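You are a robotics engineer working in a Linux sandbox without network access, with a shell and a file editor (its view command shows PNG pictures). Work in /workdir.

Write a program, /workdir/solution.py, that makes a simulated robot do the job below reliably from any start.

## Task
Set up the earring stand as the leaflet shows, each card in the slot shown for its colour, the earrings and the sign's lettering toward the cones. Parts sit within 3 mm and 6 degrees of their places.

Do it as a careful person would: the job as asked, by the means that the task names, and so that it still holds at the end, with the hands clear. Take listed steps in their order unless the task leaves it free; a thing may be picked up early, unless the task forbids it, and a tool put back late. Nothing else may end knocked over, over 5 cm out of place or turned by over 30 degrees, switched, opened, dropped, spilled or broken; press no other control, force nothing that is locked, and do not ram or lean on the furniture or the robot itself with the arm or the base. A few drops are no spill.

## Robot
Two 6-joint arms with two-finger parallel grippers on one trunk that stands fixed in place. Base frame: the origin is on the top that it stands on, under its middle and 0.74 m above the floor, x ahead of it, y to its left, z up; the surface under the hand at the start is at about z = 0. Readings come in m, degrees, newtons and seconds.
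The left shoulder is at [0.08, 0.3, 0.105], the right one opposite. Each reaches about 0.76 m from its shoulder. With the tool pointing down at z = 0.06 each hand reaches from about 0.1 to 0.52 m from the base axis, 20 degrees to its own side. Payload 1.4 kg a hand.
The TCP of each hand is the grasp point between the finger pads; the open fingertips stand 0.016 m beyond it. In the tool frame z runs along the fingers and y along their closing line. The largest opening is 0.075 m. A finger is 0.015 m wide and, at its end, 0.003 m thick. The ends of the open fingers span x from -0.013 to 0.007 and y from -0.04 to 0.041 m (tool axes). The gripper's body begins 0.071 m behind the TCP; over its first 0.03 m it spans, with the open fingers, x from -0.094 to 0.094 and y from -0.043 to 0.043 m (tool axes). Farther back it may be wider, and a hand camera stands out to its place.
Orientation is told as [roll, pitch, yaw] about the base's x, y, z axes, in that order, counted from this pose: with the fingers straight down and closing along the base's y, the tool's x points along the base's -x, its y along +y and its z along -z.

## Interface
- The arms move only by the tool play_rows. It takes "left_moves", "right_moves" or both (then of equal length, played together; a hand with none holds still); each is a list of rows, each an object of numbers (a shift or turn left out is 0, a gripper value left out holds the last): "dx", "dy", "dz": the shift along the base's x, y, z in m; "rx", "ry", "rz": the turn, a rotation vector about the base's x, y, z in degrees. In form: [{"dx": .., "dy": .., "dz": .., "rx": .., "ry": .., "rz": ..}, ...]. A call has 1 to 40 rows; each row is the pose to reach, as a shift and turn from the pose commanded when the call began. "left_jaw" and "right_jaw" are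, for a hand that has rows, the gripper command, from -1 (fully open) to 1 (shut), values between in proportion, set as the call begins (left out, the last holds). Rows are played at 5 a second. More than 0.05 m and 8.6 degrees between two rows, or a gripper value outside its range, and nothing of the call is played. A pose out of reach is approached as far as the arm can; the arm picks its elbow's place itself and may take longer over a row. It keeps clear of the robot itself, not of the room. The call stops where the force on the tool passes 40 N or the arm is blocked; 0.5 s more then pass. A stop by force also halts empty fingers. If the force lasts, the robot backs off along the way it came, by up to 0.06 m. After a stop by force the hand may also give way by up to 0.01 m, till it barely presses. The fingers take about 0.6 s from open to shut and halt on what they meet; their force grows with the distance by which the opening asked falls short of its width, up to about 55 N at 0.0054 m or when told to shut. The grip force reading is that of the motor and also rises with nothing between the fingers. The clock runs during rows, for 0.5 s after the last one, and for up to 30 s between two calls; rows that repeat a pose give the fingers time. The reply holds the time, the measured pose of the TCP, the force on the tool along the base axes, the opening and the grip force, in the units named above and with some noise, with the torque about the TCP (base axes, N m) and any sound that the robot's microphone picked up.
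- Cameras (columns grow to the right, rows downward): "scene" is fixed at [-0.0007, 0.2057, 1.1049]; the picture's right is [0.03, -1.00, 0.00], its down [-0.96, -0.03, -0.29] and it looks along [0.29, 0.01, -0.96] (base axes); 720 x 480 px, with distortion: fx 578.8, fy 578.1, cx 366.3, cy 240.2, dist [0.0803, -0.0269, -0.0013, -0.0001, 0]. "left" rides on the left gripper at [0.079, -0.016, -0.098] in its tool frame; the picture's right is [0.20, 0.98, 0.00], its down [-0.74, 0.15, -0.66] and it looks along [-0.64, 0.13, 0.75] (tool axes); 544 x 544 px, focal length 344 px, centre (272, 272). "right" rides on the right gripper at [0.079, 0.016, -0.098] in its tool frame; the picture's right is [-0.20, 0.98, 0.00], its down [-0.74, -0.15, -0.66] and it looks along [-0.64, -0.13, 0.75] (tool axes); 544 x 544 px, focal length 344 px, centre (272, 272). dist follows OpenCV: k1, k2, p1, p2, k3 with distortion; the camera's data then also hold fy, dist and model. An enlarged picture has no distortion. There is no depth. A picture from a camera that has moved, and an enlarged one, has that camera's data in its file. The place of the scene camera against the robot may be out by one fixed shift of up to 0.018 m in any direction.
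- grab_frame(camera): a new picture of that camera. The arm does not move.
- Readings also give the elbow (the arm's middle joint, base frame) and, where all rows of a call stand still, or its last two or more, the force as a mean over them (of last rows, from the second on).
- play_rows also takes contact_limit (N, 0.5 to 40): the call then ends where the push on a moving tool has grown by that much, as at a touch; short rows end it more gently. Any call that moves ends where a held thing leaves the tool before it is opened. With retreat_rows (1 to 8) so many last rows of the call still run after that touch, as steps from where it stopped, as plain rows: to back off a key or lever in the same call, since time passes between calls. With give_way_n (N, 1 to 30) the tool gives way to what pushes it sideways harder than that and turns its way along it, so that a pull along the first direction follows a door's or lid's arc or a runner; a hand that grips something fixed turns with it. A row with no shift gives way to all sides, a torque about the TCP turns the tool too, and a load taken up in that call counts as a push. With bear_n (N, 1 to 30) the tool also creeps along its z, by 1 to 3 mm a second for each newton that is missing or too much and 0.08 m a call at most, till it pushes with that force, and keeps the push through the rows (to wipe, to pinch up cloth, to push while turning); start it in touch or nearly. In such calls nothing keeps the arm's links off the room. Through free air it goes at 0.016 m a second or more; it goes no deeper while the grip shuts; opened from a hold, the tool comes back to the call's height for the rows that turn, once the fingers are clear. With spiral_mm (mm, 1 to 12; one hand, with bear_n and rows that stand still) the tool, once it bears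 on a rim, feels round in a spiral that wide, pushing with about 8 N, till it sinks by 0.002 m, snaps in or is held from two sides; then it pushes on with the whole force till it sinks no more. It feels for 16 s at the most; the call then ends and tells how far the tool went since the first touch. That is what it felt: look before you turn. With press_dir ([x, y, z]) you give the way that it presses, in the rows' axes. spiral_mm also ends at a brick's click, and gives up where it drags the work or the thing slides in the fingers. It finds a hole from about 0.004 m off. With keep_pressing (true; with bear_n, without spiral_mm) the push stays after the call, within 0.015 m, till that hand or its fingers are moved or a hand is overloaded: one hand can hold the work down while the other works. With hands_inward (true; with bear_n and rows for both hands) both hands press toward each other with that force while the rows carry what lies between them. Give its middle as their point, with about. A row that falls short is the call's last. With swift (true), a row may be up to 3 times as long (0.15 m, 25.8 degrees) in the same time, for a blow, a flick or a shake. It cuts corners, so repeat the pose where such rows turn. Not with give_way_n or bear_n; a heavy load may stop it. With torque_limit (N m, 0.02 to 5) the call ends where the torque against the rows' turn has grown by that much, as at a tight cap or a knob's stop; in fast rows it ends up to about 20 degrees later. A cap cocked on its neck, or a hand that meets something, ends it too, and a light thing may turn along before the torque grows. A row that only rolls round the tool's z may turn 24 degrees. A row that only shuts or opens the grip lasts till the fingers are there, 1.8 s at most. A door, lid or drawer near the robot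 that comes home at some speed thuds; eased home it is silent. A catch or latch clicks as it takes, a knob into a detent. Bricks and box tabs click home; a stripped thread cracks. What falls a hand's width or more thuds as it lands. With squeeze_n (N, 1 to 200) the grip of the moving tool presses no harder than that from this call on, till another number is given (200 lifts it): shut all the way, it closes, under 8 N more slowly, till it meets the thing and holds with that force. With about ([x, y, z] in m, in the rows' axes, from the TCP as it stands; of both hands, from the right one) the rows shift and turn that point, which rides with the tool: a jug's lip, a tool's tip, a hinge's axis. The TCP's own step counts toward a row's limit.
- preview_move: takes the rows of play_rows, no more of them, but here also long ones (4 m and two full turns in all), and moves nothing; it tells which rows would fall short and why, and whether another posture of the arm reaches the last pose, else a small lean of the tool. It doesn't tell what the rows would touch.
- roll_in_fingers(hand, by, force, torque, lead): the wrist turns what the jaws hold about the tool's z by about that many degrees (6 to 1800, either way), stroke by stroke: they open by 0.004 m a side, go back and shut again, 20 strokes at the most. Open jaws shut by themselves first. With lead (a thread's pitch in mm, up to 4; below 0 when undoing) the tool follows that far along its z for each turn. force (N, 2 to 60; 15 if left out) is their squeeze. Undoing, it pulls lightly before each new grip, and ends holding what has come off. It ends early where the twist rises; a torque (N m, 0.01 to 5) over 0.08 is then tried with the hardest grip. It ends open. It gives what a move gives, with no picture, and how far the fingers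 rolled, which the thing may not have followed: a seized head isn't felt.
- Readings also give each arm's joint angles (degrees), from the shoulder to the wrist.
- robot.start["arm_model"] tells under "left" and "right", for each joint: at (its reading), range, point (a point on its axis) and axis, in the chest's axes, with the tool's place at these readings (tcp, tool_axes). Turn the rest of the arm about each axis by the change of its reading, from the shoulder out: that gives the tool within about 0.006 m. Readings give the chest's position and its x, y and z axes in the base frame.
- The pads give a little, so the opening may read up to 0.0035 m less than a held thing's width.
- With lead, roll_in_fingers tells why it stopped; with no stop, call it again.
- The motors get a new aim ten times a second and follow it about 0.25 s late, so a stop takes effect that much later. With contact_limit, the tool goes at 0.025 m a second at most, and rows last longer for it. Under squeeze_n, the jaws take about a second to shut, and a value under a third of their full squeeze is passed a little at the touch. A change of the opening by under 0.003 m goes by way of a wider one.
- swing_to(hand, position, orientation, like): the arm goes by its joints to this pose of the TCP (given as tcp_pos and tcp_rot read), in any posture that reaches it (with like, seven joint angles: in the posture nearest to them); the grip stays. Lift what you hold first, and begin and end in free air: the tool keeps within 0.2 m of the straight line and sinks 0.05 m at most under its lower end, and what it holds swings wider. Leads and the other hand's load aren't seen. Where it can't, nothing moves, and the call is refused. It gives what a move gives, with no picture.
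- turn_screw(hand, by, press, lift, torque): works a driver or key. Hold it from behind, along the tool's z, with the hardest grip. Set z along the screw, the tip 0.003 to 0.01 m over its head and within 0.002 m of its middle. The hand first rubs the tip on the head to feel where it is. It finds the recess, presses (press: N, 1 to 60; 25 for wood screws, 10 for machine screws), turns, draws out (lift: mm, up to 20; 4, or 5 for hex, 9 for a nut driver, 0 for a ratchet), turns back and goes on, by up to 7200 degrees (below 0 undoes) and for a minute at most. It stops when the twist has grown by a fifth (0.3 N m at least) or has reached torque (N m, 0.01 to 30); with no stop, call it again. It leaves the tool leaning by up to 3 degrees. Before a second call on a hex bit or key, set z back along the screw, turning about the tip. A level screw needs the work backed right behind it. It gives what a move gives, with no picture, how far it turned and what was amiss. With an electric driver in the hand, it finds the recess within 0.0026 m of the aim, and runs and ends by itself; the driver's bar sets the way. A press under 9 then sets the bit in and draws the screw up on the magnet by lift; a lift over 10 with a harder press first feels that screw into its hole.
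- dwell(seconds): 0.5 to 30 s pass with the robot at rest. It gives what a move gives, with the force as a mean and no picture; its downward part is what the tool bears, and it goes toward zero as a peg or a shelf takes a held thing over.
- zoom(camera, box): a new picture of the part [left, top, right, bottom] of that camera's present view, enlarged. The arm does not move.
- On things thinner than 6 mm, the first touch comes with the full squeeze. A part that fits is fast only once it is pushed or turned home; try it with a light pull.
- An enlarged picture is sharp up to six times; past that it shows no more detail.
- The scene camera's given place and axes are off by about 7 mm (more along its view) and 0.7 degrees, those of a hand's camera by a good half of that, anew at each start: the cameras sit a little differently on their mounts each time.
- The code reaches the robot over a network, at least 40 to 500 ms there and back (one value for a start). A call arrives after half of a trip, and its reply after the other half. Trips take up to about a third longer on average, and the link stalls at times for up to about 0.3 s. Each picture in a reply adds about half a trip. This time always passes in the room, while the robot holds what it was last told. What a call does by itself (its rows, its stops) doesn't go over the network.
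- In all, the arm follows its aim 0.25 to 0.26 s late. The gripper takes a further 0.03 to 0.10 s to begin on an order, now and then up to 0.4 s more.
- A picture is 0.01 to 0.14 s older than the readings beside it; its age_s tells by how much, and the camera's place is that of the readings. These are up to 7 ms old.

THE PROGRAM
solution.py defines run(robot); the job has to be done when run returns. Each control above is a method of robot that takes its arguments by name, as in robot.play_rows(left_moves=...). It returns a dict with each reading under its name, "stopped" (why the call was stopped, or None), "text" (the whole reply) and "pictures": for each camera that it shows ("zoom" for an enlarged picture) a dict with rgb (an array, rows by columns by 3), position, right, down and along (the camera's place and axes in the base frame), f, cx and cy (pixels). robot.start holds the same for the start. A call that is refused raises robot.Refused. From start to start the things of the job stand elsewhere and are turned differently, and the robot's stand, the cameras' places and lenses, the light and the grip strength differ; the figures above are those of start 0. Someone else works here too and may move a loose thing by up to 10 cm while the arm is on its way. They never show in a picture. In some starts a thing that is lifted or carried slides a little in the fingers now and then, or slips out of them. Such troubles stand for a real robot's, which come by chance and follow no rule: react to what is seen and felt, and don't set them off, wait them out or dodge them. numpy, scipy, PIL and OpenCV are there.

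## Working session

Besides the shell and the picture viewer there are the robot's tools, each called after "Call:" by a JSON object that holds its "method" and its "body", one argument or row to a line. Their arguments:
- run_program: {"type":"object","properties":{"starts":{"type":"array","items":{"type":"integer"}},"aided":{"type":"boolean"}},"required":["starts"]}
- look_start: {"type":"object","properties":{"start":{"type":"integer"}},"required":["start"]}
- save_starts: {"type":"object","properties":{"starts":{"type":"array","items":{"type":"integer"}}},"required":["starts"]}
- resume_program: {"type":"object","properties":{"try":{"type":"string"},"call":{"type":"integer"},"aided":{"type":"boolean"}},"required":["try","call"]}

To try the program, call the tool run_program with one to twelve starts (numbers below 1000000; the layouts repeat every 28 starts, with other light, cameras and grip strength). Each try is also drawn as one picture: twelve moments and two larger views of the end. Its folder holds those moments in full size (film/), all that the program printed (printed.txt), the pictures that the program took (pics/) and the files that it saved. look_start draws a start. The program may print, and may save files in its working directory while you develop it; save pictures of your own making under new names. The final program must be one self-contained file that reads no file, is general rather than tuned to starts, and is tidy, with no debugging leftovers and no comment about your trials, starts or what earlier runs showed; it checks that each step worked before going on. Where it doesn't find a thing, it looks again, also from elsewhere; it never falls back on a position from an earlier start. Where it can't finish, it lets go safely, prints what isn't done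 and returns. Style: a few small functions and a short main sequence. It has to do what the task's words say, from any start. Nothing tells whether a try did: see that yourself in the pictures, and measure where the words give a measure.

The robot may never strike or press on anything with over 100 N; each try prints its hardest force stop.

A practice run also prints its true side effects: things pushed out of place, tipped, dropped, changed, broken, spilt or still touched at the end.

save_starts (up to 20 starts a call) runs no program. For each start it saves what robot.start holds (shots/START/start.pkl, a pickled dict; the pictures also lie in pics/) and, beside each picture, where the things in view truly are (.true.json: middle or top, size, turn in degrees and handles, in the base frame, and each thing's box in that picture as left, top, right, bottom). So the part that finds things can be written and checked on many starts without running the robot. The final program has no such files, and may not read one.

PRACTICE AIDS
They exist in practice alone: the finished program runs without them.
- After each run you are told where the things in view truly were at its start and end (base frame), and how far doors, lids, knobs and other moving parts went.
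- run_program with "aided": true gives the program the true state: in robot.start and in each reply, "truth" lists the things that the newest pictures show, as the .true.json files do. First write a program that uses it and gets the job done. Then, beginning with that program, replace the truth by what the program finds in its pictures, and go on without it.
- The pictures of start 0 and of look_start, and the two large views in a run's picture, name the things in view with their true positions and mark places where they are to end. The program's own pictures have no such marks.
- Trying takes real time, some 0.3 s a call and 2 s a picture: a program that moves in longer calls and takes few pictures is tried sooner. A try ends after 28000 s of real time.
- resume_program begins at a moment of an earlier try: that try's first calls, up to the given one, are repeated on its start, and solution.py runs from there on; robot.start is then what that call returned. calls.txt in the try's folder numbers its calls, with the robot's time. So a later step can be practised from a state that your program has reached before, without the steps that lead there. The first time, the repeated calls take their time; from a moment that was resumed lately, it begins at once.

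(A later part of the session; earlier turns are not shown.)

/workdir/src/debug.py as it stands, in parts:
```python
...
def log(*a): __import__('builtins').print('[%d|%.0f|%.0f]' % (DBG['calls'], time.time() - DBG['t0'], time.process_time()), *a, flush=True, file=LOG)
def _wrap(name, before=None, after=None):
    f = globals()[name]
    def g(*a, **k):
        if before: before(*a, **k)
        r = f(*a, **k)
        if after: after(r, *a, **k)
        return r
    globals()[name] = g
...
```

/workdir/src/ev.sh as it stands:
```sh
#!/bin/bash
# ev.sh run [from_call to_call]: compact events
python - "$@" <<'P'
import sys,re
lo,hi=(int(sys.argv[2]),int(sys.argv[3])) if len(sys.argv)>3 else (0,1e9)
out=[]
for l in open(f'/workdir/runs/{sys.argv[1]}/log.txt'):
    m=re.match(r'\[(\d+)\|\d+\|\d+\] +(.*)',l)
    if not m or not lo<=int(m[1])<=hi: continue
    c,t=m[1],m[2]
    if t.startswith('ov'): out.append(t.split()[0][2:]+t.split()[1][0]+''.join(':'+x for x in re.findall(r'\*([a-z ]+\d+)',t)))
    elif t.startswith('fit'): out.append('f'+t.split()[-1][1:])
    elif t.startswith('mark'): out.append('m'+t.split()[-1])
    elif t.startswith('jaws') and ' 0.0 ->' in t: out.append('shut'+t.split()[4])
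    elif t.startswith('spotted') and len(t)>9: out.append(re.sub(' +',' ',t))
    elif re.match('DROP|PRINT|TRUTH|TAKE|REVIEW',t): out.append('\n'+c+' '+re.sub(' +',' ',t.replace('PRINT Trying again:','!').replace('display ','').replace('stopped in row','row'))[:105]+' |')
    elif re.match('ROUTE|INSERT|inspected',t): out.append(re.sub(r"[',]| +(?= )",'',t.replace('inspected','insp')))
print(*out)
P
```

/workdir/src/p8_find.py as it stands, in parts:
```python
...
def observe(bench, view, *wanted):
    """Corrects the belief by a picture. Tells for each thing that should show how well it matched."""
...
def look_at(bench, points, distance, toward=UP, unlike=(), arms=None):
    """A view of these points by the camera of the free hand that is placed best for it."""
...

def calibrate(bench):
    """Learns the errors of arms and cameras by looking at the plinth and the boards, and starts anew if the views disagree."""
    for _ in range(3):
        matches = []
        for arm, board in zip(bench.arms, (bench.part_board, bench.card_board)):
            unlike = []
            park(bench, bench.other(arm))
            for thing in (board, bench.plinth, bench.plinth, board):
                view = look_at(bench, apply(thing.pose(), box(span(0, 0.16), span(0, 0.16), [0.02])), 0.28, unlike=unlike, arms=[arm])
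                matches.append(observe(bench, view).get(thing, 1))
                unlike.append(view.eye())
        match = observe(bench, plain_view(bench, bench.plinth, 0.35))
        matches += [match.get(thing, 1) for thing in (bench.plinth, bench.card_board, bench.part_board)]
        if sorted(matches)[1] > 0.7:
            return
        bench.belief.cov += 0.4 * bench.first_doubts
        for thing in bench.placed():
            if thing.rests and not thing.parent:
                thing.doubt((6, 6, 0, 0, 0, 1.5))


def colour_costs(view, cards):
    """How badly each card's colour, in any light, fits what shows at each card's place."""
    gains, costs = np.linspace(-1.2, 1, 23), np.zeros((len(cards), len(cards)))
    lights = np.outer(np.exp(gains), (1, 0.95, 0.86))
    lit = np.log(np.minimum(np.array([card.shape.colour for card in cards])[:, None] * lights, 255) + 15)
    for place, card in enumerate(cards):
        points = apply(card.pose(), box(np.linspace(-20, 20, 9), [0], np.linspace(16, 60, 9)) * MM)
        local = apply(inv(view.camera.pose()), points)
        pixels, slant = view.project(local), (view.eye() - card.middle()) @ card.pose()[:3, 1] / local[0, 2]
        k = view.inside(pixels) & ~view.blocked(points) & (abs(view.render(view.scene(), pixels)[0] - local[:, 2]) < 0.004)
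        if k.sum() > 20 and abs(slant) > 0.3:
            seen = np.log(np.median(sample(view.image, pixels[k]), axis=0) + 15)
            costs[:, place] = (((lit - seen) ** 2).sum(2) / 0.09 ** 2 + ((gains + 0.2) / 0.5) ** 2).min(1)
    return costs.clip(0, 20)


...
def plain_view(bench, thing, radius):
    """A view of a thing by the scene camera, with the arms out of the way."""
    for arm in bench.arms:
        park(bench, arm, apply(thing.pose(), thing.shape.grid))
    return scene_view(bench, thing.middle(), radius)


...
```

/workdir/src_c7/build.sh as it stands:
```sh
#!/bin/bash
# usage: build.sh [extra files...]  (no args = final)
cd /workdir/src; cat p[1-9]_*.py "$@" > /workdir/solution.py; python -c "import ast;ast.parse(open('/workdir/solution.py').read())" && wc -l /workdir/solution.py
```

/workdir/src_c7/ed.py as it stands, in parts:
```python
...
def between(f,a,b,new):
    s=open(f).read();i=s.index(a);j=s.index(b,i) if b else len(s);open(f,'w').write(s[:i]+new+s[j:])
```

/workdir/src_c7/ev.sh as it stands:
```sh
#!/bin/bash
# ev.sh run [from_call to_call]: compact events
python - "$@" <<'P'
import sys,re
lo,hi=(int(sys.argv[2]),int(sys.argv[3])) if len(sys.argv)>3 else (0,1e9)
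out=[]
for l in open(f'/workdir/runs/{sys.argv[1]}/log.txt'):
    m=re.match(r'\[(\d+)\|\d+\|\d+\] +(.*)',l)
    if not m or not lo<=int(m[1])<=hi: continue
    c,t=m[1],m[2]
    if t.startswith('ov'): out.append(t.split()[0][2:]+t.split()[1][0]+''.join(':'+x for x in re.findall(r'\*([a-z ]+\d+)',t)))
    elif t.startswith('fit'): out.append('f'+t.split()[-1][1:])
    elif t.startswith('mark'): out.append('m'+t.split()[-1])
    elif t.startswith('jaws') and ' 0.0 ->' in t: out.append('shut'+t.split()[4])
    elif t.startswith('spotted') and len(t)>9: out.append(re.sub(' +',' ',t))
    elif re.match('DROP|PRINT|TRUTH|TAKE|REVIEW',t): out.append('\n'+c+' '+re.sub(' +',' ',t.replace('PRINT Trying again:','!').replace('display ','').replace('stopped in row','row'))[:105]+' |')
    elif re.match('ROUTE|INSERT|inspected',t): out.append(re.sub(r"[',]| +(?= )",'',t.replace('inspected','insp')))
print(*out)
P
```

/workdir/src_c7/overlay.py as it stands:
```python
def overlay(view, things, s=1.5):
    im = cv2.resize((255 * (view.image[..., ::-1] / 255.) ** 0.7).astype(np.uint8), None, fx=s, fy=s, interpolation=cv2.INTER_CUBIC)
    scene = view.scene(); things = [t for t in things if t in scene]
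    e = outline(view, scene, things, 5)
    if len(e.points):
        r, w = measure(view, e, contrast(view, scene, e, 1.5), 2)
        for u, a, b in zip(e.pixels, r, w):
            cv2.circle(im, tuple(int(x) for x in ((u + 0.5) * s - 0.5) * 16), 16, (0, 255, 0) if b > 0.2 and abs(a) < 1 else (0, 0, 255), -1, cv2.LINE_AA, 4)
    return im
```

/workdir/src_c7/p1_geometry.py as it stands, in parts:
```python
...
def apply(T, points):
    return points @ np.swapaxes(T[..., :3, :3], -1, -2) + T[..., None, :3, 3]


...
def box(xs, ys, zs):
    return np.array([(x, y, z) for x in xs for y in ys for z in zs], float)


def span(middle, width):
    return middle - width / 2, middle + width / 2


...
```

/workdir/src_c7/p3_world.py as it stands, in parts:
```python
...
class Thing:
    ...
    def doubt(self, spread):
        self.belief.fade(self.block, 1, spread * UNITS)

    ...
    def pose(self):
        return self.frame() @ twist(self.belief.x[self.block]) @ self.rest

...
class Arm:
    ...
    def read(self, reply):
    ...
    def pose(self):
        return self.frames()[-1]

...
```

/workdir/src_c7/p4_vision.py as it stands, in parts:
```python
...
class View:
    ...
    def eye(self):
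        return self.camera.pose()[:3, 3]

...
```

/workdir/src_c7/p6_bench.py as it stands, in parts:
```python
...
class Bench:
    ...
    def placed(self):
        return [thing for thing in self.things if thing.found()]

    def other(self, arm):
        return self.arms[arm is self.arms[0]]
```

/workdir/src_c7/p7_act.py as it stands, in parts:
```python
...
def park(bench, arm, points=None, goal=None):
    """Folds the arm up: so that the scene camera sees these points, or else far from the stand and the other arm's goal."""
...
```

```bash
cd /workdir/src; export OMP_NUM_THREADS=1; python - <<'E'
exec(open('ed.py').read())
between('p8_find.py','def calibrate(','def colour_costs(','''def loosen(bench):
    """Doubts anew what has been learnt of the arms, the cameras and the things on the table."""
    bench.belief.cov += 0.4 * bench.first_doubts
    for thing in bench.placed():
        if thing.rests and not thing.parent:
            thing.doubt((6, 6, 0, 0, 0, 1.5))


def calibrate(bench):
    """Learns the errors of arms and cameras by looking at the plinth and the boards, and starts anew if the views disagree."""
    for attempt in range(3):
        matches = []
        if attempt:
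            loosen(bench)
        for arm, board in zip(bench.arms, (bench.part_board, bench.card_board)):
            unlike = []
            park(bench, bench.other(arm))
            for thing in (board, bench.plinth, bench.plinth, board):
                view = look_at(bench, apply(thing.pose(), box(span(0, 0.16), span(0, 0.16), [0.02])), 0.28, unlike=unlike, arms=[arm])
                matches.append(observe(bench, view).get(thing, 1))
                unlike.append(view.eye())
        match = observe(bench, plain_view(bench, bench.plinth, 0.35))
        matches += [match.get(thing, 1) for thing in (bench.plinth, bench.card_board, bench.part_board)]
        if sorted(matches)[1] > 0.7:
            return


''')
open('debug.py','a').write('''_wrap('loosen', before=lambda b: log('PRINT LOOSEN'))
''')
E
./build.sh overlay.py debug.py; timeout 500 python t4.py 19 2>&1 | tail -4 | cut -c1-300; sed -n 1,30p p1_geometry.py
```

```text
2150 /workdir/solution.py
The stand is set up.
19 44 1886 207 sid:l28 sid:l1 sid:l1 rai:l3 rai:l2 yel:rl16 blu:r3 ora:l5 bla:r5 red:l5 whi:l2 gre:r3 pin:r1 sig:lr9 con:r4 con:l3
"""Sets up the earring stand.

A Kalman filter holds the poses of all things and the errors of the arms and cameras; it is fed by
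matching the things' edges in pictures. Each part is found, picked up, passed to the other hand
where needed, felt into its seat and checked there.
Lengths are in m and angles in degrees, except that shapes and spreads are written in mm.
"""
from collections import namedtuple
from contextlib import suppress

import cv2
import numpy as np
from scipy.linalg import block_diag
from scipy.optimize import linear_sum_assignment
from scipy.sparse.csgraph import dijkstra
from scipy.spatial import ConvexHull
from scipy.spatial.distance import cdist
from scipy.spatial.transform import Rotation

MM, RAD = 1e-3, np.pi / 180
UNITS = np.array([MM, MM, MM, RAD, RAD, RAD])
EYE = np.eye(4)
inv, norm = np.linalg.inv, np.linalg.norm
rng = np.random.default_rng(0)


class Trouble(Exception):
    """A step didn't go as planned."""
```

Call:
{"method": "run_program", "body": {
  "starts": [41,103,104,106,108,111,98,99,87,100,110,85]
}}

```text
start 41: the program ran to its end; ended at 910 s after 288 calls; force stops 0; side effects: none; picture: runs/020_start41/film.png
truly, at the start (base frame, m): slate plinth middle [0.304, 0.24, 0.018], turned -90.0 degrees; stepped side middle [0.451, 0.635, 0.112], turned 1.0 degrees; slotted rail middle [0.607, 0.607, 0.013], turned 82.0 degrees; ring cone middle [0.137, 0.17, 0.027], turned 31.0 degrees; stepped side middle [0.454, 0.491, 0.112], turned 1.0 degrees; slotted rail middle [0.154, 0.462, 0.019], turned -160.0 degrees; ring cone middle [0.438, 0.101, 0.027], turned 31.0 degrees; red display card middle [0.408, -0.088, 0.044], turned -90.0 degrees; white display card middle [0.328, -0.144, 0.044], turned -90.0 degrees; green display card middle [0.408, 0.024, 0.044], turned -90.0 degrees; pink display card middle [0.328,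 -0.032, 0.044], turned -90.0 degrees; yellow display card middle [0.328, -0.088, 0.044], turned -90.0 degrees; blue display card middle [0.408, -0.144, 0.044], turned -90.0 degrees; orange display card middle [0.328, 0.024, 0.044], turned -90.0 degrees; black display card middle [0.408, -0.032, 0.044], turned -90.0 degrees; earring sign middle [0.383, 0.559, 0.033], turned -89.0 degrees
truly, at the end (base frame, m): slate plinth middle [0.304, 0.24, 0.018], turned -90.0 degrees; stepped side middle [0.327, 0.12, 0.107], turned -90.0 degrees; slotted rail middle [0.693, 0.592, 0.013], turned 94.0 degrees; ring cone middle [0.137, 0.17, 0.027], turned 31.0 degrees; stepped side middle [0.327, 0.36, 0.107], turned -90.0 degrees; slotted rail middle [0.289, 0.24, 0.06], turned 90.0 degrees; pink display card middle [0.328, -0.032, 0.044], turned -90.0 degrees; blue display card middle [0.408, -0.144, 0.044], turned -90.0 degrees; orange display card middle [0.328, 0.024, 0.044], turned -90.0 degrees; earring sign middle [0.383, 0.559, 0.033], turned -89.0 degrees; purple display cloth middle [0.386, -0.501, 0.016]; card board middle [0.339, -0.06, 0.012], turned -90.0 degrees
Trying again: the rail isn't where it was
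Trying again: the hand missed the rail
Trying again: not found: rail
Trying again: no way to its place was found for the rail
Trying again: no way to its place was found for the rail
Trying again: no way to its place was found for the rail
Trying again: no way to its place was found for the rail
Trying again: no way to its place was found for the rail
Trying again: no way to its place was found for the rail
Trying again: no way to its place was found for the rail
Trying again: no way to its place was found for the rail
Giving up: a step couldn't be finished
Not done: rail, cone, cone, sign, yellow card, blue card, orange card, black card, red card, white card, green card, pink card

start 103: the program ran to its end; ended at 1234 s after 470 calls; force stops 0; side effects: none; picture: runs/020_start103/film.png
truly, at the start (base frame, m): slate plinth middle [0.304, 0.24, 0.018], turned -90.0 degrees; stepped side middle [0.447, 0.63, 0.112], turned 0.0 degrees; slotted rail middle [0.309, 0.555, 0.022], turned -90.0 degrees; ring cone middle [0.462, -0.139, 0.036], turned 97.0 degrees; stepped side middle [0.447, 0.486, 0.112], turned 0.0 degrees; slotted rail middle [0.151, 0.471, 0.019], turned 32.0 degrees; ring cone middle [0.168, 0.123, 0.027], turned -53.0 degrees; red display card middle [0.408, -0.088, 0.044], turned -90.0 degrees; white display card middle [0.328, -0.144, 0.044], turned -90.0 degrees; green display card middle [0.408, 0.024, 0.044], turned -90.0 degrees; pink display card middle [0.328, -0.032, 0.044], turned -90.0 degrees; yellow display card middle [0.328, -0.088, 0.044], turned -90.0 degrees; blue display card middle [0.408, -0.144, 0.044], turned -90.0 degrees; orange display card middle [0.328, 0.024, 0.044], turned -90.0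 degrees; black display card middle [0.408, -0.032, 0.044], turned -90.0 degrees; earring sign middle [0.377, 0.555, 0.033], turned -90.0 degrees
truly, at the end (base frame, m): slate plinth middle [0.304, 0.24, 0.018], turned -90.0 degrees; stepped side middle [0.326, 0.12, 0.107], turned -90.0 degrees; slotted rail middle [0.289, 0.241, 0.06], turned -90.0 degrees; ring cone middle [0.238, 0.296, 0.049], turned -171.0 degrees; stepped side middle [0.327, 0.36, 0.107], turned -90.0 degrees; slotted rail middle [0.337, 0.24, 0.11], turned -90.0 degrees; ring cone middle [0.238, 0.184, 0.049], turned -88.0 degrees; red display card middle [0.283, 0.325, 0.092], turned -90.0 degrees; white display card middle [0.283, 0.268, 0.093], turned -90.0 degrees; green display card middle [0.283, 0.213, 0.093], turned -90.0 degrees; pink display card middle [0.282, 0.157, 0.093], turned -90.0 degrees; yellow display card middle [0.336, 0.324, 0.143], turned -90.0 degrees; blue display card middle [0.331, 0.269, 0.143], turned -90.0 degrees; orange display card middle [0.33, 0.213, 0.143], turned -90.0 degrees; black display card middle [0.33, 0.156, 0.143], turned -90.0 degrees; earring sign middle [0.375, 0.24, 0.203], turned -90.0 degrees
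Trying again: the rail isn't where it was
The stand is set up.

start 104: the program ran to its end; ended at 1345 s after 534 calls; force stops 0; side effects: none; picture: runs/020_start104/film.png
truly, at the start (base frame, m): slate plinth middle [0.339, 0.293, 0.018], turned -179.0 degrees; stepped side middle [0.447, 0.63, 0.112], turned 0.0 degrees; slotted rail middle [0.284, 0.54, 0.022], turned -88.0 degrees; ring cone middle [0.127, -0.117, 0.027], turned 152.0 degrees; stepped side middle [0.447, 0.486, 0.112], turned 0.0 degrees; slotted rail middle [0.134, 0.487, 0.013], turned 96.0 degrees; ring cone middle [0.429, 0.164, 0.027], turned 61.0 degrees; red display card middle [0.408, -0.088, 0.044], turned -90.0 degrees; white display card middle [0.328, -0.144, 0.044], turned -90.0 degrees; green display card middle [0.408, 0.024, 0.044], turned -90.0 degrees; pink display card middle [0.328, -0.032, 0.044], turned -90.0 degrees; yellow display card middle [0.328, -0.088, 0.044], turned -90.0 degrees; blue display card middle [0.408, -0.144, 0.044], turned -90.0 degrees; orange display card middle [0.328, 0.024, 0.044], turned -90.0 degrees; black display card middle [0.408, -0.032, 0.044], turned -90.0 degrees; earring sign middle [0.377, 0.555, 0.033], turned -90.0 degrees
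truly, at the end (base frame, m): slate plinth middle [0.339, 0.293, 0.018], turned -179.0 degrees; stepped side middle [0.22, 0.267, 0.107], turned -179.0 degrees; slotted rail middle [0.339, 0.308, 0.06], turned -179.0 degrees; ring cone middle [0.394, 0.36, 0.049], turned -104.0 degrees; stepped side middle [0.46, 0.273, 0.107], turned -179.0 degrees; slotted rail middle [0.34, 0.26, 0.11], turned 1.0 degrees; ring cone middle [0.282, 0.358, 0.049], turned -23.0 degrees; red display card middle [0.423, 0.315, 0.093], turned -179.0 degrees; white display card middle [0.367, 0.315, 0.093], turned -179.0 degrees; green display card middle [0.31, 0.312, 0.093], turned -179.0 degrees; pink display card middle [0.254, 0.313, 0.093], turned -179.0 degrees; yellow display card middle [0.424, 0.268, 0.143], turned -179.0 degrees; blue display card middle [0.367, 0.267, 0.143], turned -179.0 degrees; orange display card middle [0.311, 0.266, 0.143], turned -179.0 degrees; black display card middle [0.256, 0.264, 0.143], turned -179.0 degrees; earring sign middle [0.34, 0.222, 0.203], turned -179.0 degrees
The stand is set up.

start 106: the program ran to its end; ended at 1333 s after 504 calls; force stops 0; side effects: none; picture: runs/020_start106/film.png
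truly, at the start (base frame, m): slate plinth middle [0.236, -0.057, 0.018], turned 84.0 degrees; stepped side middle [0.45, 0.333, 0.112], turned -3.0 degrees; slotted rail middle [0.318, 0.371, 0.022], turned -108.0 degrees; ring cone middle [0.408, -0.048, 0.027], turned 56.0 degrees; stepped side middle [0.442, 0.189, 0.112], turned -3.0 degrees; slotted rail middle [0.186, 0.303, 0.019], turned 75.0 degrees; ring cone middle [0.142, -0.451, 0.027], turned 37.0 degrees; red display card middle [0.408, -0.388, 0.044], turned -90.0 degrees; white display card middle [0.328, -0.444, 0.044], turned -90.0 degrees; green display card middle [0.408, -0.276, 0.044], turned -90.0 degrees; pink display card middle [0.328, -0.332, 0.044], turned -90.0 degrees; yellow display card middle [0.328, -0.388, 0.044], turned -90.0 degrees; blue display card middle [0.408, -0.444, 0.044], turned -90.0 degrees; orange display card middle [0.328, -0.276, 0.044], turned -90.0 degrees; black display card middle [0.408, -0.332, 0.044], turned -90.0 degrees; earring sign middle [0.376, 0.261, 0.033], turned -93.0 degrees
truly, at the end (base frame, m): slate plinth middle [0.236, -0.057, 0.018], turned 84.0 degrees; stepped side middle [0.2, -0.173, 0.107], turned 84.0 degrees; slotted rail middle [0.251, -0.059, 0.06], turned 84.0 degrees; ring cone middle [0.296, -0.119, 0.049], turned 111.0 degrees; stepped side middle [0.226, 0.065, 0.107], turned 84.0 degrees; slotted rail middle [0.204, -0.053, 0.11], turned 84.0 degrees; ring cone middle [0.307, -0.008, 0.049], turned -62.0 degrees; red display card middle [0.249, -0.143, 0.093], turned 84.0 degrees; white display card middle [0.253, -0.088, 0.093], turned 84.0 degrees; green display card middle [0.261, -0.032, 0.093], turned 84.0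 degrees; pink display card middle [0.266, 0.025, 0.093], turned 84.0 degrees; yellow display card middle [0.2, -0.137, 0.143], turned 84.0 degrees; blue display card middle [0.207, -0.081, 0.143], turned 84.0 degrees; orange display card middle [0.212, -0.025, 0.143], turned 84.0 degrees; black display card middle [0.217, 0.03, 0.143], turned 84.0 degrees; earring sign middle [0.166, -0.049, 0.203], turned 84.0 degrees
Trying again: the rail isn't where it was
Trying again: the right arm was stopped: out of reach
Trying again: no free way was found
The stand is set up.

start 108: the program ran to its end; ended at 1321 s after 498 calls; force stops 0; side effects: none; picture: runs/020_start108/film.png
truly, at the start (base frame, m): slate plinth middle [0.291, 0.247, 0.018], turned -91.0 degrees; stepped side middle [0.459, 0.641, 0.112], turned -1.0 degrees; slotted rail middle [0.063, 0.493, 0.013], turned 114.0 degrees; ring cone middle [0.225, -0.011, 0.036], turned 54.0 degrees; stepped side middle [0.456, 0.497, 0.112], turned -1.0 degrees; slotted rail middle [0.251, 0.571, 0.022], turned -91.0 degrees; ring cone middle [0.276, -0.026, 0.036], turned -110.0 degrees; red display card middle [0.417, -0.094, 0.044], turned -93.0 degrees; white display card middle [0.334, -0.146, 0.044], turned -93.0 degrees; green display card middle [0.423, 0.018, 0.044], turned -93.0 degrees; pink display card middle [0.34, -0.034, 0.044], turned -93.0 degrees; yellow display card middle [0.337, -0.09, 0.044], turned -93.0 degrees; blue display card middle [0.414, -0.15, 0.044], turned -93.0 degrees; orange display card middle [0.343, 0.022, 0.044], turned -93.0 degrees; black display card middle [0.42, -0.038, 0.044], turned -93.0 degrees; earring sign middle [0.387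, 0.567, 0.033], turned -91.0 degrees
truly, at the end (base frame, m): slate plinth middle [0.291, 0.247, 0.018], turned -91.0 degrees; stepped side middle [0.31, 0.126, 0.107], turned -92.0 degrees; slotted rail middle [0.275, 0.247, 0.06], turned 89.0 degrees; ring cone middle [0.226, 0.305, 0.049], turned 61.0 degrees; stepped side middle [0.316, 0.366, 0.107], turned -91.0 degrees; slotted rail middle [0.323, 0.246, 0.11], turned 89.0 degrees; ring cone middle [0.223, 0.192, 0.049], turned 102.0 degrees; red display card middle [0.271, 0.331, 0.093], turned -91.0 degrees; white display card middle [0.27, 0.276, 0.093], turned -91.0 degrees; green display card middle [0.268, 0.219, 0.093], turned -91.0 degrees; pink display card middle [0.267, 0.164, 0.093], turned -91.0 degrees; yellow display card middle [0.324, 0.33, 0.143], turned -91.0 degrees; blue display card middle [0.317, 0.275, 0.143], turned -91.0 degrees; orange display card middle [0.316, 0.219, 0.143], turned -91.0 degrees; black display card middle [0.314, 0.163, 0.143], turned -91.0 degrees; earring sign middle [0.361, 0.246, 0.203], turned -91.0 degrees
Trying again: the white card isn't where it was
Trying again: the pink card isn't where it was
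The stand is set up.

start 111: the program ran to its end; ended at 1105 s after 510 calls; force stops 0; side effects: none; picture: runs/020_start111/film.png
truly, at the start (base frame, m): slate plinth middle [0.298, 0.23, 0.018], turned -92.0 degrees; stepped side middle [0.394, 0.682, 0.112], turned 16.0 degrees; slotted rail middle [0.281, 0.572, 0.022], turned -74.0 degrees; ring cone middle [0.248, -0.161, 0.036], turned -177.0 degrees; stepped side middle [0.433, 0.543, 0.112], turned 16.0 degrees; slotted rail middle [0.124, 0.543, 0.019], turned 43.0 degrees; ring cone middle [0.134, -0.146, 0.027], turned -53.0 degrees; red display card middle [0.408, -0.088, 0.044], turned -90.0 degrees; white display card middle [0.328, -0.144, 0.044], turned -90.0 degrees; green display card middle [0.408, 0.024, 0.044], turned -90.0 degrees; pink display card middle [0.328, -0.032, 0.044], turned -90.0 degrees; yellow display card middle [0.328, -0.088, 0.044], turned -90.0 degrees; blue display card middle [0.408, -0.144, 0.044], turned -90.0 degrees; orange display card middle [0.328, 0.024, 0.044], turned -90.0 degrees; black display card middle [0.408, -0.032, 0.044], turned -90.0 degrees; earring sign middle [0.347, 0.59, 0.033], turned -74.0 degrees
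truly, at the end (base frame, m): slate plinth middle [0.298, 0.23, 0.018], turned -92.0 degrees; stepped side middle [0.316, 0.109, 0.107], turned -92.0 degrees; slotted rail middle [0.283, 0.23, 0.06], turned 88.0 degrees; ring cone middle [0.23, 0.177, 0.049], turned -20.0 degrees; stepped side middle [0.324, 0.349, 0.107], turned -92.0 degrees; slotted rail middle [0.33, 0.229, 0.11], turned 88.0 degrees; ring cone middle [0.234, 0.288, 0.049], turned 173.0 degrees; red display card middle [0.279, 0.315, 0.093], turned -92.0 degrees; white display card middle [0.277, 0.258, 0.093], turned -92.0 degrees; green display card middle [0.275, 0.202, 0.093], turned -92.0 degrees; pink display card middle [0.274, 0.147, 0.093], turned -92.0 degrees; yellow display card middle [0.332, 0.313, 0.143], turned -92.0 degrees; blue display card middle [0.324, 0.258, 0.143], turned -92.0 degrees; orange display card middle [0.323, 0.202, 0.143], turned -92.0 degrees; black display card middle [0.321, 0.145, 0.143], turned -92.0 degrees; earring sign middle [0.368, 0.228, 0.203], turned -92.0 degrees
Trying again: the rail isn't where it was
Trying again: the sign didn't go in
The stand is set up.

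start 98: the program ran to its end; ended at 1165 s after 482 calls; force stops 0; side effects: none; picture: runs/020_start98/film.png
truly, at the start (base frame, m): slate plinth middle [0.319, 0.054, 0.018], turned -90.0 degrees; stepped side middle [0.447, 0.43, 0.112], turned 0.0 degrees; slotted rail middle [0.238, 0.4, 0.022], turned -84.0 degrees; ring cone middle [0.16, -0.152, 0.027], turned 93.0 degrees; stepped side middle [0.447, 0.286, 0.112], turned 0.0 degrees; slotted rail middle [0.148, 0.296, 0.013], turned 86.0 degrees; ring cone middle [0.516, -0.186, 0.01], turned -111.0 degrees; red display card middle [0.408, -0.288, 0.044], turned -90.0 degrees; white display card middle [0.328, -0.344, 0.044], turned -90.0 degrees; green display card middle [0.408, -0.176, 0.044], turned -90.0 degrees; pink display card middle [0.328, -0.232, 0.044], turned -90.0 degrees; yellow display card middle [0.328, -0.288, 0.044], turned -90.0 degrees; blue display card middle [0.408, -0.344, 0.044], turned -90.0 degrees; orange display card middle [0.328, -0.176, 0.044], turned -90.0 degrees; black display card middle [0.408, -0.232, 0.044], turned -90.0 degrees; earring sign middle [0.377, 0.355, 0.033], turned -90.0 degrees
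truly, at the end (base frame, m): slate plinth middle [0.319, 0.054, 0.018], turned -90.0 degrees; stepped side middle [0.342, -0.066, 0.107], turned -90.0 degrees; slotted rail middle [0.304, 0.054, 0.06], turned 90.0 degrees; ring cone middle [0.253, 0.109, 0.049], turned -68.0 degrees; stepped side middle [0.341, 0.174, 0.107], turned -90.0 degrees; slotted rail middle [0.352, 0.054, 0.11], turned 90.0 degrees; ring cone middle [0.253, -0.002, 0.049], turned -166.0 degrees; red display card middle [0.297, 0.138, 0.092], turned -90.0 degrees; white display card middle [0.297, 0.082, 0.093], turned -90.0 degrees; green display card middle [0.297, 0.027, 0.093], turned -90.0 degrees; pink display card middle [0.297, -0.03, 0.093], turned -90.0 degrees; yellow display card middle [0.345, 0.139, 0.143], turned -90.0 degrees; blue display card middle [0.345, 0.083, 0.143], turned -90.0 degrees; orange display card middle [0.346, 0.027, 0.143], turned -90.0 degrees; black display card middle [0.346, -0.03, 0.143], turned -90.0 degrees; earring sign middle [0.39, 0.055, 0.203], turned -90.0 degrees
Trying again: the sign didn't go in
The stand is set up.

start 99: the program ran to its end; ended at 1385 s after 576 calls; force stops 0; side effects: none; picture: runs/020_start99/film.png
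truly, at the start (base frame, m): slate plinth middle [0.306, 0.082, 0.018], turned 10.0 degrees; stepped side middle [0.464, 0.457, 0.112], turned -6.0 degrees; slotted rail middle [0.315, 0.506, 0.022], turned -98.0 degrees; ring cone middle [0.547, -0.156, 0.011], turned 110.0 degrees; stepped side middle [0.451, 0.314, 0.112], turned -6.0 degrees; slotted rail middle [0.252, 0.402, 0.022], turned -96.0 degrees; ring cone middle [0.114, -0.139, 0.027], turned 113.0 degrees; red display card middle [0.408, -0.238, 0.044], turned -90.0 degrees; white display card middle [0.328, -0.294, 0.044], turned -90.0 degrees; green display card middle [0.408, -0.126, 0.044], turned -90.0 degrees; pink display card middle [0.328, -0.182, 0.044], turned -90.0 degrees; yellow display card middle [0.328, -0.238, 0.044], turned -90.0 degrees; blue display card middle [0.408, -0.294, 0.044], turned -90.0 degrees; orange display card middle [0.328, -0.126, 0.044], turned -90.0 degrees; black display card middle [0.408, -0.182, 0.044], turned -90.0 degrees; earring sign middle [0.387, 0.389, 0.033], turned -96.0 degrees
truly, at the end (base frame, m): slate plinth middle [0.306, 0.082, 0.018], turned 10.0 degrees; stepped side middle [0.42, 0.124, 0.107], turned 10.0 degrees; slotted rail middle [0.3, 0.114, 0.11], turned -170.0 degrees; ring cone middle [0.372, 0.026, 0.049], turned 12.0 degrees; stepped side middle [0.184, 0.084, 0.107], turned 10.0 degrees; slotted rail middle [0.308, 0.067, 0.06], turned -170.0 degrees; ring cone middle [0.262, 0.007, 0.049], turned 139.0 degrees; red display card middle [0.226, 0.047, 0.093], turned 10.0 degrees; white display card middle [0.282, 0.056, 0.093], turned 10.0 degrees; green display card middle [0.337, 0.065, 0.093], turned 10.0 degrees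; pink display card middle [0.392, 0.075, 0.092], turned 10.0 degrees; yellow display card middle [0.218, 0.093, 0.143], turned 10.0 degrees; blue display card middle [0.273, 0.105, 0.143], turned 10.0 degrees; orange display card middle [0.329, 0.112, 0.143], turned 10.0 degrees; black display card middle [0.384, 0.123, 0.143], turned 10.0 degrees; earring sign middle [0.294, 0.152, 0.203], turned 10.0 degrees
Trying again: matmul: Input operand 1 does not have enough dimensions (has 0, gufunc core with signature (n?,k),(k,m?)->(n?,m?) requires 1)
Trying again: the yellow card isn't where it was
Trying again: matmul: Input operand 1 does not have enough dimensions (has 0, gufunc core with signature (n?,k),(k,m?)->(n?,m?) requires 1)
Trying again: the right arm was stopped: stopped in row 7 (right hand): the held thing left the tool; the commanded pose is now the measured one
The stand is set up.

start 87: the program ran to its end; ended at 1163 s after 522 calls; force stops 0; side effects: none; picture: runs/020_start87/film.png
truly, at the start (base frame, m): slate plinth middle [0.338, 0.247, 0.018], turned 12.0 degrees; stepped side middle [0.45, 0.62, 0.112], turned 0.0 degrees; slotted rail middle [0.327, 0.574, 0.022], turned -93.0 degrees; ring cone middle [0.277, -0.271, 0.011], turned -79.0 degrees; stepped side middle [0.45, 0.476, 0.112], turned 0.0 degrees; slotted rail middle [0.159, 0.469, 0.019], turned -3.0 degrees; ring cone middle [0.393, -0.218, 0.027], turned -144.0 degrees; red display card middle [0.408, -0.088, 0.044], turned -90.0 degrees; white display card middle [0.328, -0.144, 0.044], turned -90.0 degrees; green display card middle [0.408, 0.024, 0.044], turned -90.0 degrees; pink display card middle [0.328, -0.032, 0.044], turned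 -90.0 degrees; yellow display card middle [0.328, -0.088, 0.044], turned -90.0 degrees; blue display card middle [0.408, -0.144, 0.044], turned -90.0 degrees; orange display card middle [0.328, 0.024, 0.044], turned -90.0 degrees; black display card middle [0.408, -0.032, 0.044], turned -90.0 degrees; earring sign middle [0.38, 0.545, 0.033], turned -90.0 degrees
truly, at the end (base frame, m): slate plinth middle [0.338, 0.247, 0.018], turned 12.0 degrees; stepped side middle [0.451, 0.295, 0.107], turned 12.0 degrees; slotted rail middle [0.331, 0.279, 0.11], turned -168.0 degrees; ring cone middle [0.407, 0.194, 0.049], turned 141.0 degrees; stepped side middle [0.216, 0.244, 0.107], turned 12.0 degrees; slotted rail middle [0.342, 0.232, 0.06], turned 12.0 degrees; ring cone middle [0.297, 0.171, 0.049], turned -84.0 degrees; red display card middle [0.261, 0.208, 0.093], turned 12.0 degrees; white display card middle [0.316, 0.22, 0.093], turned 12.0 degrees; green display card middle [0.37, 0.232, 0.093], turned 12.0 degrees; pink display card middle [0.425, 0.244, 0.092], turned 12.0 degrees; yellow display card middle [0.251, 0.255, 0.143], turned 12.0 degrees; blue display card middle [0.305, 0.267, 0.143], turned 12.0 degrees; orange display card middle [0.361, 0.279, 0.143], turned 12.0 degrees; black display card middle [0.415, 0.291, 0.143], turned 12.0 degrees; earring sign middle [0.323, 0.316, 0.203], turned 12.0 degrees
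Trying again: the black card didn't go in
The stand is set up.

start 100: the program ran to its end; ended at 1227 s after 518 calls; force stops 0; side effects: none; picture: runs/020_start100/film.png
truly, at the start (base frame, m): slate plinth middle [0.251, -0.079, 0.018], turned 20.0 degrees; stepped side middle [0.44, 0.339, 0.112], turned 1.0 degrees; slotted rail middle [0.303, 0.262, 0.022], turned -89.0 degrees; ring cone middle [0.154, -0.435, 0.027], turned -100.0 degrees; stepped side middle [0.442, 0.195, 0.112], turned 1.0 degrees; slotted rail middle [0.216, 0.298, 0.022], turned -73.0 degrees; ring cone middle [0.543, -0.421, 0.027], turned -124.0 degrees; red display card middle [0.408, -0.388, 0.044], turned -90.0 degrees; white display card middle [0.328, -0.444, 0.044], turned -90.0 degrees; green display card middle [0.408, -0.276, 0.044], turned -90.0 degrees; pink display card middle [0.328, -0.332, 0.044], turned -90.0 degrees; yellow display card middle [0.328, -0.388, 0.044], turned -90.0 degrees; blue display card middle [0.408, -0.444, 0.044], turned -90.0 degrees; orange display card middle [0.328, -0.276, 0.044], turned -90.0 degrees; black display card middle [0.408, -0.332, 0.044], turned -90.0 degrees; earring sign middle [0.371, 0.263, 0.033], turned -89.0 degrees
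truly, at the end (base frame, m): slate plinth middle [0.251, -0.079, 0.018], turned 20.0 degrees; stepped side middle [0.357, -0.017, 0.107], turned 20.0 degrees; slotted rail middle [0.257, -0.093, 0.06], turned -160.0 degrees; ring cone middle [0.327, -0.122, 0.049], turned -65.0 degrees; stepped side middle [0.131, -0.098, 0.107], turned 20.0 degrees; slotted rail middle [0.24, -0.048, 0.11], turned -160.0 degrees; ring cone middle [0.221, -0.16, 0.049], turned -81.0 degrees; red display card middle [0.18, -0.128, 0.093], turned 20.0 degrees; white display card middle [0.233, -0.108, 0.093], turned 20.0 degrees; green display card middle [0.285, -0.088, 0.093], turned 20.0 degrees; pink display card middle [0.339, -0.071, 0.093], turned 20.0 degrees; blue display card middle [0.215, -0.062, 0.143], turned 20.0 degrees; orange display card middle [0.268, -0.045, 0.143], turned 20.0 degrees; black display card middle [0.322, -0.026, 0.143], turned 20.0 degrees; earring sign middle [0.227, -0.012, 0.203], turned 20.0 degrees; rail board middle [0.333, 0.263, 0.014], turned -89.0 degrees
Trying again: the rail didn't go in
The stand is set up.

start 110: the program ran to its end; ended at 1250 s after 504 calls; force stops 0; side effects: none; picture: runs/020_start110/film.png
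truly, at the start (base frame, m): slate plinth middle [0.262, 0.116, 0.018], turned -18.0 degrees; stepped side middle [0.447, 0.534, 0.112], turned 0.0 degrees; slotted rail middle [0.538, 0.547, 0.013], turned 86.0 degrees; ring cone middle [0.273, -0.161, 0.036], turned -127.0 degrees; stepped side middle [0.448, 0.39, 0.112], turned 0.0 degrees; slotted rail middle [0.28, 0.402, 0.022], turned -79.0 degrees; ring cone middle [0.284, -0.235, 0.036], turned 16.0 degrees; red display card middle [0.408, -0.188, 0.044], turned -90.0 degrees; white display card middle [0.328, -0.244, 0.044], turned -90.0 degrees; green display card middle [0.408, -0.076, 0.044], turned -90.0 degrees; pink display card middle [0.328, -0.132, 0.044], turned -90.0 degrees; yellow display card middle [0.328, -0.188, 0.044], turned -90.0 degrees; blue display card middle [0.408, -0.244, 0.044], turned -90.0 degrees; orange display card middle [0.328, -0.076, 0.044], turned -90.0 degrees; black display card middle [0.408, -0.132, 0.044], turned -90.0 degrees; earring sign middle [0.378, 0.459, 0.033], turned -90.0 degrees
truly, at the end (base frame, m): slate plinth middle [0.262, 0.116, 0.018], turned -18.0 degrees; stepped side middle [0.155, 0.176, 0.107], turned -18.0 degrees; slotted rail middle [0.257, 0.102, 0.06], turned -18.0 degrees; ring cone middle [0.189, 0.071, 0.049], turned 45.0 degrees; stepped side middle [0.383, 0.1, 0.107], turned -18.0 degrees; slotted rail middle [0.272, 0.147, 0.11], turned 162.0 degrees; ring cone middle [0.295, 0.036, 0.049], turned -172.0 degrees; red display card middle [0.176, 0.127, 0.093], turned -18.0 degrees; white display card middle [0.229, 0.104, 0.093], turned -18.0 degrees; green display card middle [0.281, 0.087, 0.093], turned -18.0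 degrees; pink display card middle [0.335, 0.069, 0.093], turned -18.0 degrees; yellow display card middle [0.191, 0.167, 0.143], turned -18.0 degrees; blue display card middle [0.243, 0.15, 0.143], turned -18.0 degrees; orange display card middle [0.297, 0.134, 0.143], turned -18.0 degrees; black display card middle [0.351, 0.114, 0.143], turned -18.0 degrees; earring sign middle [0.284, 0.183, 0.203], turned -18.0 degrees
The stand is set up.

start 85: the program ran to its end; ended at 961 s after 400 calls; force stops 0; side effects: none; picture: runs/020_start85/film.png
truly, at the start (base frame, m): slate plinth middle [0.287, 0.054, 0.018], turned -90.0 degrees; stepped side middle [0.447, 0.43, 0.112], turned 0.0 degrees; slotted rail middle [0.575, 0.404, 0.013], turned 71.0 degrees; ring cone middle [0.285, -0.298, 0.036], turned -60.0 degrees; stepped side middle [0.447, 0.286, 0.112], turned 0.0 degrees; slotted rail middle [0.137, 0.143, 0.013], turned -93.0 degrees; ring cone middle [0.458, -0.034, 0.027], turned -171.0 degrees; red display card middle [0.408, -0.288, 0.044], turned -90.0 degrees; white display card middle [0.328, -0.344, 0.044], turned -90.0 degrees; green display card middle [0.408, -0.176, 0.044], turned -90.0 degrees; pink display card middle [0.328, -0.232, 0.044], turned -90.0 degrees; yellow display card middle [0.328, -0.288, 0.044], turned -90.0 degrees; blue display card middle [0.408, -0.344, 0.044], turned -90.0 degrees; orange display card middle [0.328, -0.176, 0.044], turned -90.0 degrees; black display card middle [0.408, -0.232, 0.044], turned -90.0 degrees; earring sign middle [0.377, 0.355, 0.033], turned -90.0 degrees
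truly, at the end (base frame, m): slate plinth middle [0.287, 0.054, 0.018], turned -90.0 degrees; stepped side middle [0.309, -0.066, 0.107], turned -90.0 degrees; slotted rail middle [0.272, 0.054, 0.06], turned -90.0 degrees; ring cone middle [0.221, -0.002, 0.049], turned 98.0 degrees; stepped side middle [0.311, 0.174, 0.107], turned -90.0 degrees; slotted rail middle [0.32, 0.053, 0.11], turned -90.0 degrees; ring cone middle [0.222, 0.11, 0.049], turned 82.0 degrees; red display card middle [0.266, 0.139, 0.093], turned -90.0 degrees; white display card middle [0.266, 0.083, 0.093], turned -90.0 degrees; green display card middle [0.265, 0.026, 0.093], turned -90.0 degrees; pink display card middle [0.265, -0.029, 0.093], turned -90.0 degrees; yellow display card middle [0.314, 0.138, 0.143], turned -90.0 degrees; blue display card middle [0.313, 0.082, 0.143], turned -90.0 degrees; orange display card middle [0.313, 0.025, 0.143], turned -90.0 degrees; black display card middle [0.313, -0.031, 0.143], turned -90.0 degrees; earring sign middle [0.358, 0.053, 0.203], turned -90.0 degrees
The stand is set up.
```

```bash
cd /workdir; grep -c LOOSEN runs/020_start*/log.txt | sed 's/runs.020_start//; s/.log.txt//' | tr '\n' ' '; ./src/ev.sh 020_start41 135 260 | cut -c1-700; grep -h -B3 -A1 "matmul" runs/020_start99/log.txt | cut -c1-220; grep -h "TRUTH.*card \[.*0\.\(093\|143\)\]" runs/019*/log.txt | awk '{print $(NF-2)}' | sort | uniq -c
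```

```text
100:0 103:0 104:0 106:0 108:0 110:0 111:0 41:0 85:0 87:0 98:0 99:1 55l:rail82 shut22.0 56l:rail89 INSERT rail 57l:rail78 58s 59l:rail82 60s 61l:rail81 62l:rail79 ROUTE rail [left] 29.6 
152 TAKE rail left at [-22.1 3.6 27. ] z [ 0.7 -0.2 -0.7] x [-0.7 -0.2 -0.7] | 63l:rail53 
156 ! the rail isn't where it was | 64s:plin88 65l:rail76 insp rail True [602.4 605.4 12.6] yaw 81 up 1.00 ROUTE rail [left right left] 36.7 
163 TAKE rail left at [-1.5 3.7 27.4] z [ 0.5 -0.3 -0.8] x [-0.9 -0.2 -0.5] | 66l:rail87 67l:rail2 shut0.0 
169 ! the hand missed the rail | 68s:plin88 69l:rail10 insp rail False [602.4 605.4 12.6] yaw 81 up 1.00 70s f.83 spotted rail [309.1 269.2 42.3] yaw 89 up 1.00 71l:rail48:leaf100 f.45 72l f.69 spotted rail [688.3 591. 12.7] yaw -89 up 1.00 73l:rail76 f.79 spotted rail [689.2 587.2 12.1] yaw 93 up 1.00 74l:rail72 f.70 spotted rail [689.9 588. 11.7] yaw 93 up 1.00 75l:rail80 f.82 spotted rail [689.6 587.9 11.9] yaw 93 up 1.00 76l:rail96:leaf100 f.25 77s f.84 spotted rail [310.4 284.6 40.2] yaw 88 up 1.00 78l:rail23:leaf100 f.28 79s f.33 80s f.34 81s f.27 82s f.34 83s f.50 84s f.33 85s f.35 86l f.36 87r f.38 88s f.37 89s f.37 90l f.42 91s f.37 92s f.36 93r f.38 94r f.36 95s f.36 
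232 ! not found: rail | 
232 ! no way to its place was found for the rail | 96s:plin88 97s f.46 98l f.90 spotted rail [693.4 585.1 10.5] yaw 93 up -1.00 99l:rail93 ROUTE rail None inf 
243 ! no way to its place was found for the rail | 100s:plin88 101l:rail87 insp rail True [692.7 585.4 12.2] yaw 93 up -1.00 ROUTE rail None inf 
249 ! no way to its place was found for the rail | 102s:plin88 103l:rail93 insp rail True [692.7 585.3 12.2] yaw 93 up -1.00 ROUTE rail None inf 
255 ! no way to its place was found for the rail | 104s:plin88
[186|1014|135]      l 4 glide err [-0.4 -0.2 -0.9] F [-0.8, -1.0, -0.9] op 22.0  
[187|1018|136]   ov69 left part95 sign97 *rail84 
[187|1018|136] INSERT rail
[188|1030|137] PRINT Trying again: matmul: Input operand 1 does not have enough dimensions (has 0, gufunc core with signature (n?,k),(k,m?)->(n?,m?) requires 1)
[188|1030|137] RECOVER rail [('travel', 1354), ('follow', 1337), ('drive', 2094), ('_rel', 2080), ('pose', 277), ('frame', 274)]
--
[253|1377|185]      r 4 glide err [0.6 0.7 0.6] F [-0.7, 0.2, -0.3] op 0.7  
[254|1379|186]   ov92 right card99 red 98 whit70 *blue95 
[254|1379|186] INSERT blue card
[255|1385|186] PRINT Trying again: matmul: Input operand 1 does not have enough dimensions (has 0, gufunc core with signature (n?,k),(k,m?)->(n?,m?) requires 1)
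[255|1385|186] RECOVER blue card [('travel', 1354), ('follow', 1337), ('drive', 2094), ('_rel', 2080), ('pose', 277), ('frame', 274)]
      4 1
      1 108
      1 2
      8 4
      2 5
      4 6
      1 62
      1 93
```

```bash
cd /workdir; cat > src/at.sh <<'E'
#!/bin/bash
# at.sh run pattern before after: compact events around each PRINT matching pattern
for c in $(grep -E "PRINT.*($2)" /workdir/runs/$1/log.txt | sed -E 's/^\[([0-9]+).*/\1/'); do echo "-- $1"; /workdir/src/ev.sh $1 $((c-$3)) $((c+$4)) | tr -d '\n' | cut -c1-${5:-650}; echo; done
E
chmod +x src/at.sh; for s in 103 106 111; do src/at.sh 020_start$s "rail isn" 4 22; done; src/at.sh 020_start108 "where" 4 12; src/at.sh 020_start106 "reach" 12 25 900;  src/at.sh 020_start99 "matmul|left the" 2 45 800
```

```text
-- 020_start103
41l:side99 ROUTE rail [left] 1.5 109 TAKE rail left at [-20. 0. 21.] z [-0.3 0. -1. ] x [ 1. -0. -0.3] | 42l:rail2 112 ! the rail isn't where it was | 43s:plin76 44l:rail74 insp rail True [133.2 511.7 19.3] yaw -145 up 1.00 45s f.94 spotted rail [ 87.8 480.5 12.7] yaw 35 up 1.00 46l:rail99 ROUTE rail [left] 2.5 123 TAKE rail left at [ 0. 0. 21.] z [-0.3 0. -1. ] x [ 1. -0. -0.3] | 47l:rail72 48l:rail71 shut21.7 49l:rail73 INSERT rail 50l:rail76 51s

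-- 020_start106
123 TAKE rail left at [-40. 0. 21.] z [-0.3 0. -1. ] x [ 1. -0. -0.3] | 45l:rail45 126 ! the rail isn't where it was | 46s:plin99 47l:rail71 insp rail True [179.9 302.3 20.6] yaw -106 up 1.00 ROUTE rail [left] 1.8 132 TAKE rail left at [-60. 0. 21.] z [-0.5 0. -0.9] x [ 0.9 -0. -0.5] | 48l:rail82 49l:rail92 shut21.7 50l:rail94 INSERT rail 51l:rail88 52s

-- 020_start111
44l:side97 ROUTE rail [left] 1.5 114 TAKE rail left at [20. 0. 21.] z [ 0.3 0. -1. ] x [-1. 0. -0.3] | 45l:rail20 117 ! the rail isn't where it was | 46s:plin82 47l:rail1 insp rail False [117.3 549.1 19.5] yaw 43 up 1.00 48s f.84 spotted rail [ 69.8 496.8 14.2] yaw 44 up 1.00 49l:rail95 ROUTE rail [left] 2.5 128 TAKE rail left at [ 0. 0. 21.] z [-0.3 0. -1. ] x [ 1. -0. -0.3] | 50l:rail82 51l:rail63 shut21.7 52l:rail72 INSERT rail

-- 020_start108
106l:red 97 ROUTE white card [left] 3.3 311 TAKE white card left at [16. 0. 62.] z [ 0.5 0. -0.9] x [-0.9 0. -0.5] | 107l:whit43 314 ! the white card isn't where it was | 108s:plin97 109s:card98 110r:whit95 insp white card True [ 330.1 -147.9 43.8] yaw -93 up 1.00 ROUTE green card [left] 1.3 323 TAKE green card left at [ 0. 0. 62.] z [ 0.3 0. -1. ] x [-1. 0. -0.3] |

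-- 020_start108
119l:gree94 ROUTE pink card [left] 0.9 347 TAKE pink card left at [16. 0. 62.] z [ 0.3 0. -1. ] x [-1. 0. -0.3] | 120l:pink34 350 ! the pink card isn't where it was | 121s:plin99 122s:card91 123r:pink95 insp pink card True [336.4 -35.8 43.6] yaw -93 up 1.00 ROUTE white card [right] 5.7 ROUTE pink card [right] 1.1 358 TAKE pink card right at [16. 0. 62.] z [-0.5 0. -0.9] x [ 0.9 -0. -0.5] | 124r:pink89

-- 020_start106
55l:rail90 56l:rail70 57l:rail95 ROUTE rail [right] 6.9 161 TAKE rail right at [40. 0. 21.] z [-0.5 0. -0.9] x [ 0.9 -0. -0.5] | 58r:rail67 166 ! the right arm was stopped: out of reach | 59s:plin98 60l:rail49 61l:rail91 insp rail True [179.9 302.5 20.4] yaw -106 up 1.00 ROUTE rail [right left] 13.8 177 TAKE rail right at [80. 0. 21.] z [-0.5 0. -0.9] x [ 0.9 -0. -0.5] | 62r:rail55 63r:rail57 shut21.6 64r:rail72 189 ! no free way was found | 65r:rail72

-- 020_start99
69l:rail84 INSERT rail 188 ! matmul: Input operand 1 does not have enough dimensions (has 0, gufunc core with signature (n?,k),(k,m? | 70s:plin97 71s f.97 spotted rail [324.4 461.7 19.5] yaw 77 up -0.00 72l:rail94:leaf100 ROUTE rail [left] 12.4 195 TAKE rail left at [60. 8. 13.] z [ 0.3 -1. 0. ] x [-1. -0.3 -0. ] | 73l:rail99 74l:rail98 shut25.4 75l:rail94 76l:rail93 m0.00 m0.00 m0.00 m-0.08 77s:rail81 m0.00 m-0.19 m0.00 m0.00 78s:rail93 m0.00 m0.00 m0.60 m0.00 ROUTE rail [left right] 9.9 211 TAKE rail right at [-40. 0. 5.] z [ 0.5 0. -0.9] x [-0.9 0. -0.5] | 79r:rail67 shut21.9 INSERT rail 80r:rail90 81s 82r:rail93 83s 84r:rail91

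-- 020_start99
92r:blue95 INSERT blue card 255 ! matmul: Input operand 1 does not have enough dimensions (has 0, gufunc core with signature (n?,k),(k,m? | 93s:plin97 94s f.00 spotted blue card [ 398.2 -314.6 26. ] yaw -57 up 0.26 95r:blue100 ROUTE orange card [left] 0.6 264 TAKE orange card left at [-16. 0. 62.] z [ 0.5 0. -0.9] x [-0.9 0. -0.5] | 96l:oran85 shut1.0 97l:oran91 INSERT orange card 98l:oran97 99s 100l:oran100 101s 102l:oran100 103l:oran95 ROUTE black card [left] 6.1 287 TAKE black card left at [ 0. 0. 62.] z [ 0.9 0. -0.5] x [-0.5 0. -0.9] | 104l:blac78 shut0.2 105l:blac78 INSERT black card 106l:blac94 107s:plin98 108l 109s:plin95

-- 020_start99
123r:blue100 124r:blue100 m-0.25 m0.00 m-0.17 m0.00 343 ! the right arm was stopped: row 7 (right hand): the held thing left the tool; the commanded pose is now  | 125s:plin99 126s f.70 spotted blue card [ 402. -340.4 27.8] yaw -75 up -0.25 127r:blue14 f.49 128s f.00 spotted blue card [ 407. -338.3 26.3] yaw -62 up 0.14 129r:blue100 ROUTE blue card [right left] 25.3 355 TAKE blue card right at [-9.5 -5.5 32. ] z [ 0.9 0.5 -0. ] x [-0.5 0.9 -0. ] | 130r:blue100 131r:blue87 shut63.3 132r:blue94 133r:blue94 m0.00 m0.00 m0.00 m0.00 134s:blue100 m-0.11 m0.00 m-0.14 m0.00 135s:blue100 m0.00 m0.81 m0.00 m0.36 ROUTE blue card [right left right left] 21.2 371 TAKE blue card left at [22. 0. 57.] z [-0.5 0. 0.9] x [-0.9 -0. -0.5] | 136l:blue59 shut0.2 380 TAKE blue card right at [-16. 0. 2.] z [1. 0.
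```

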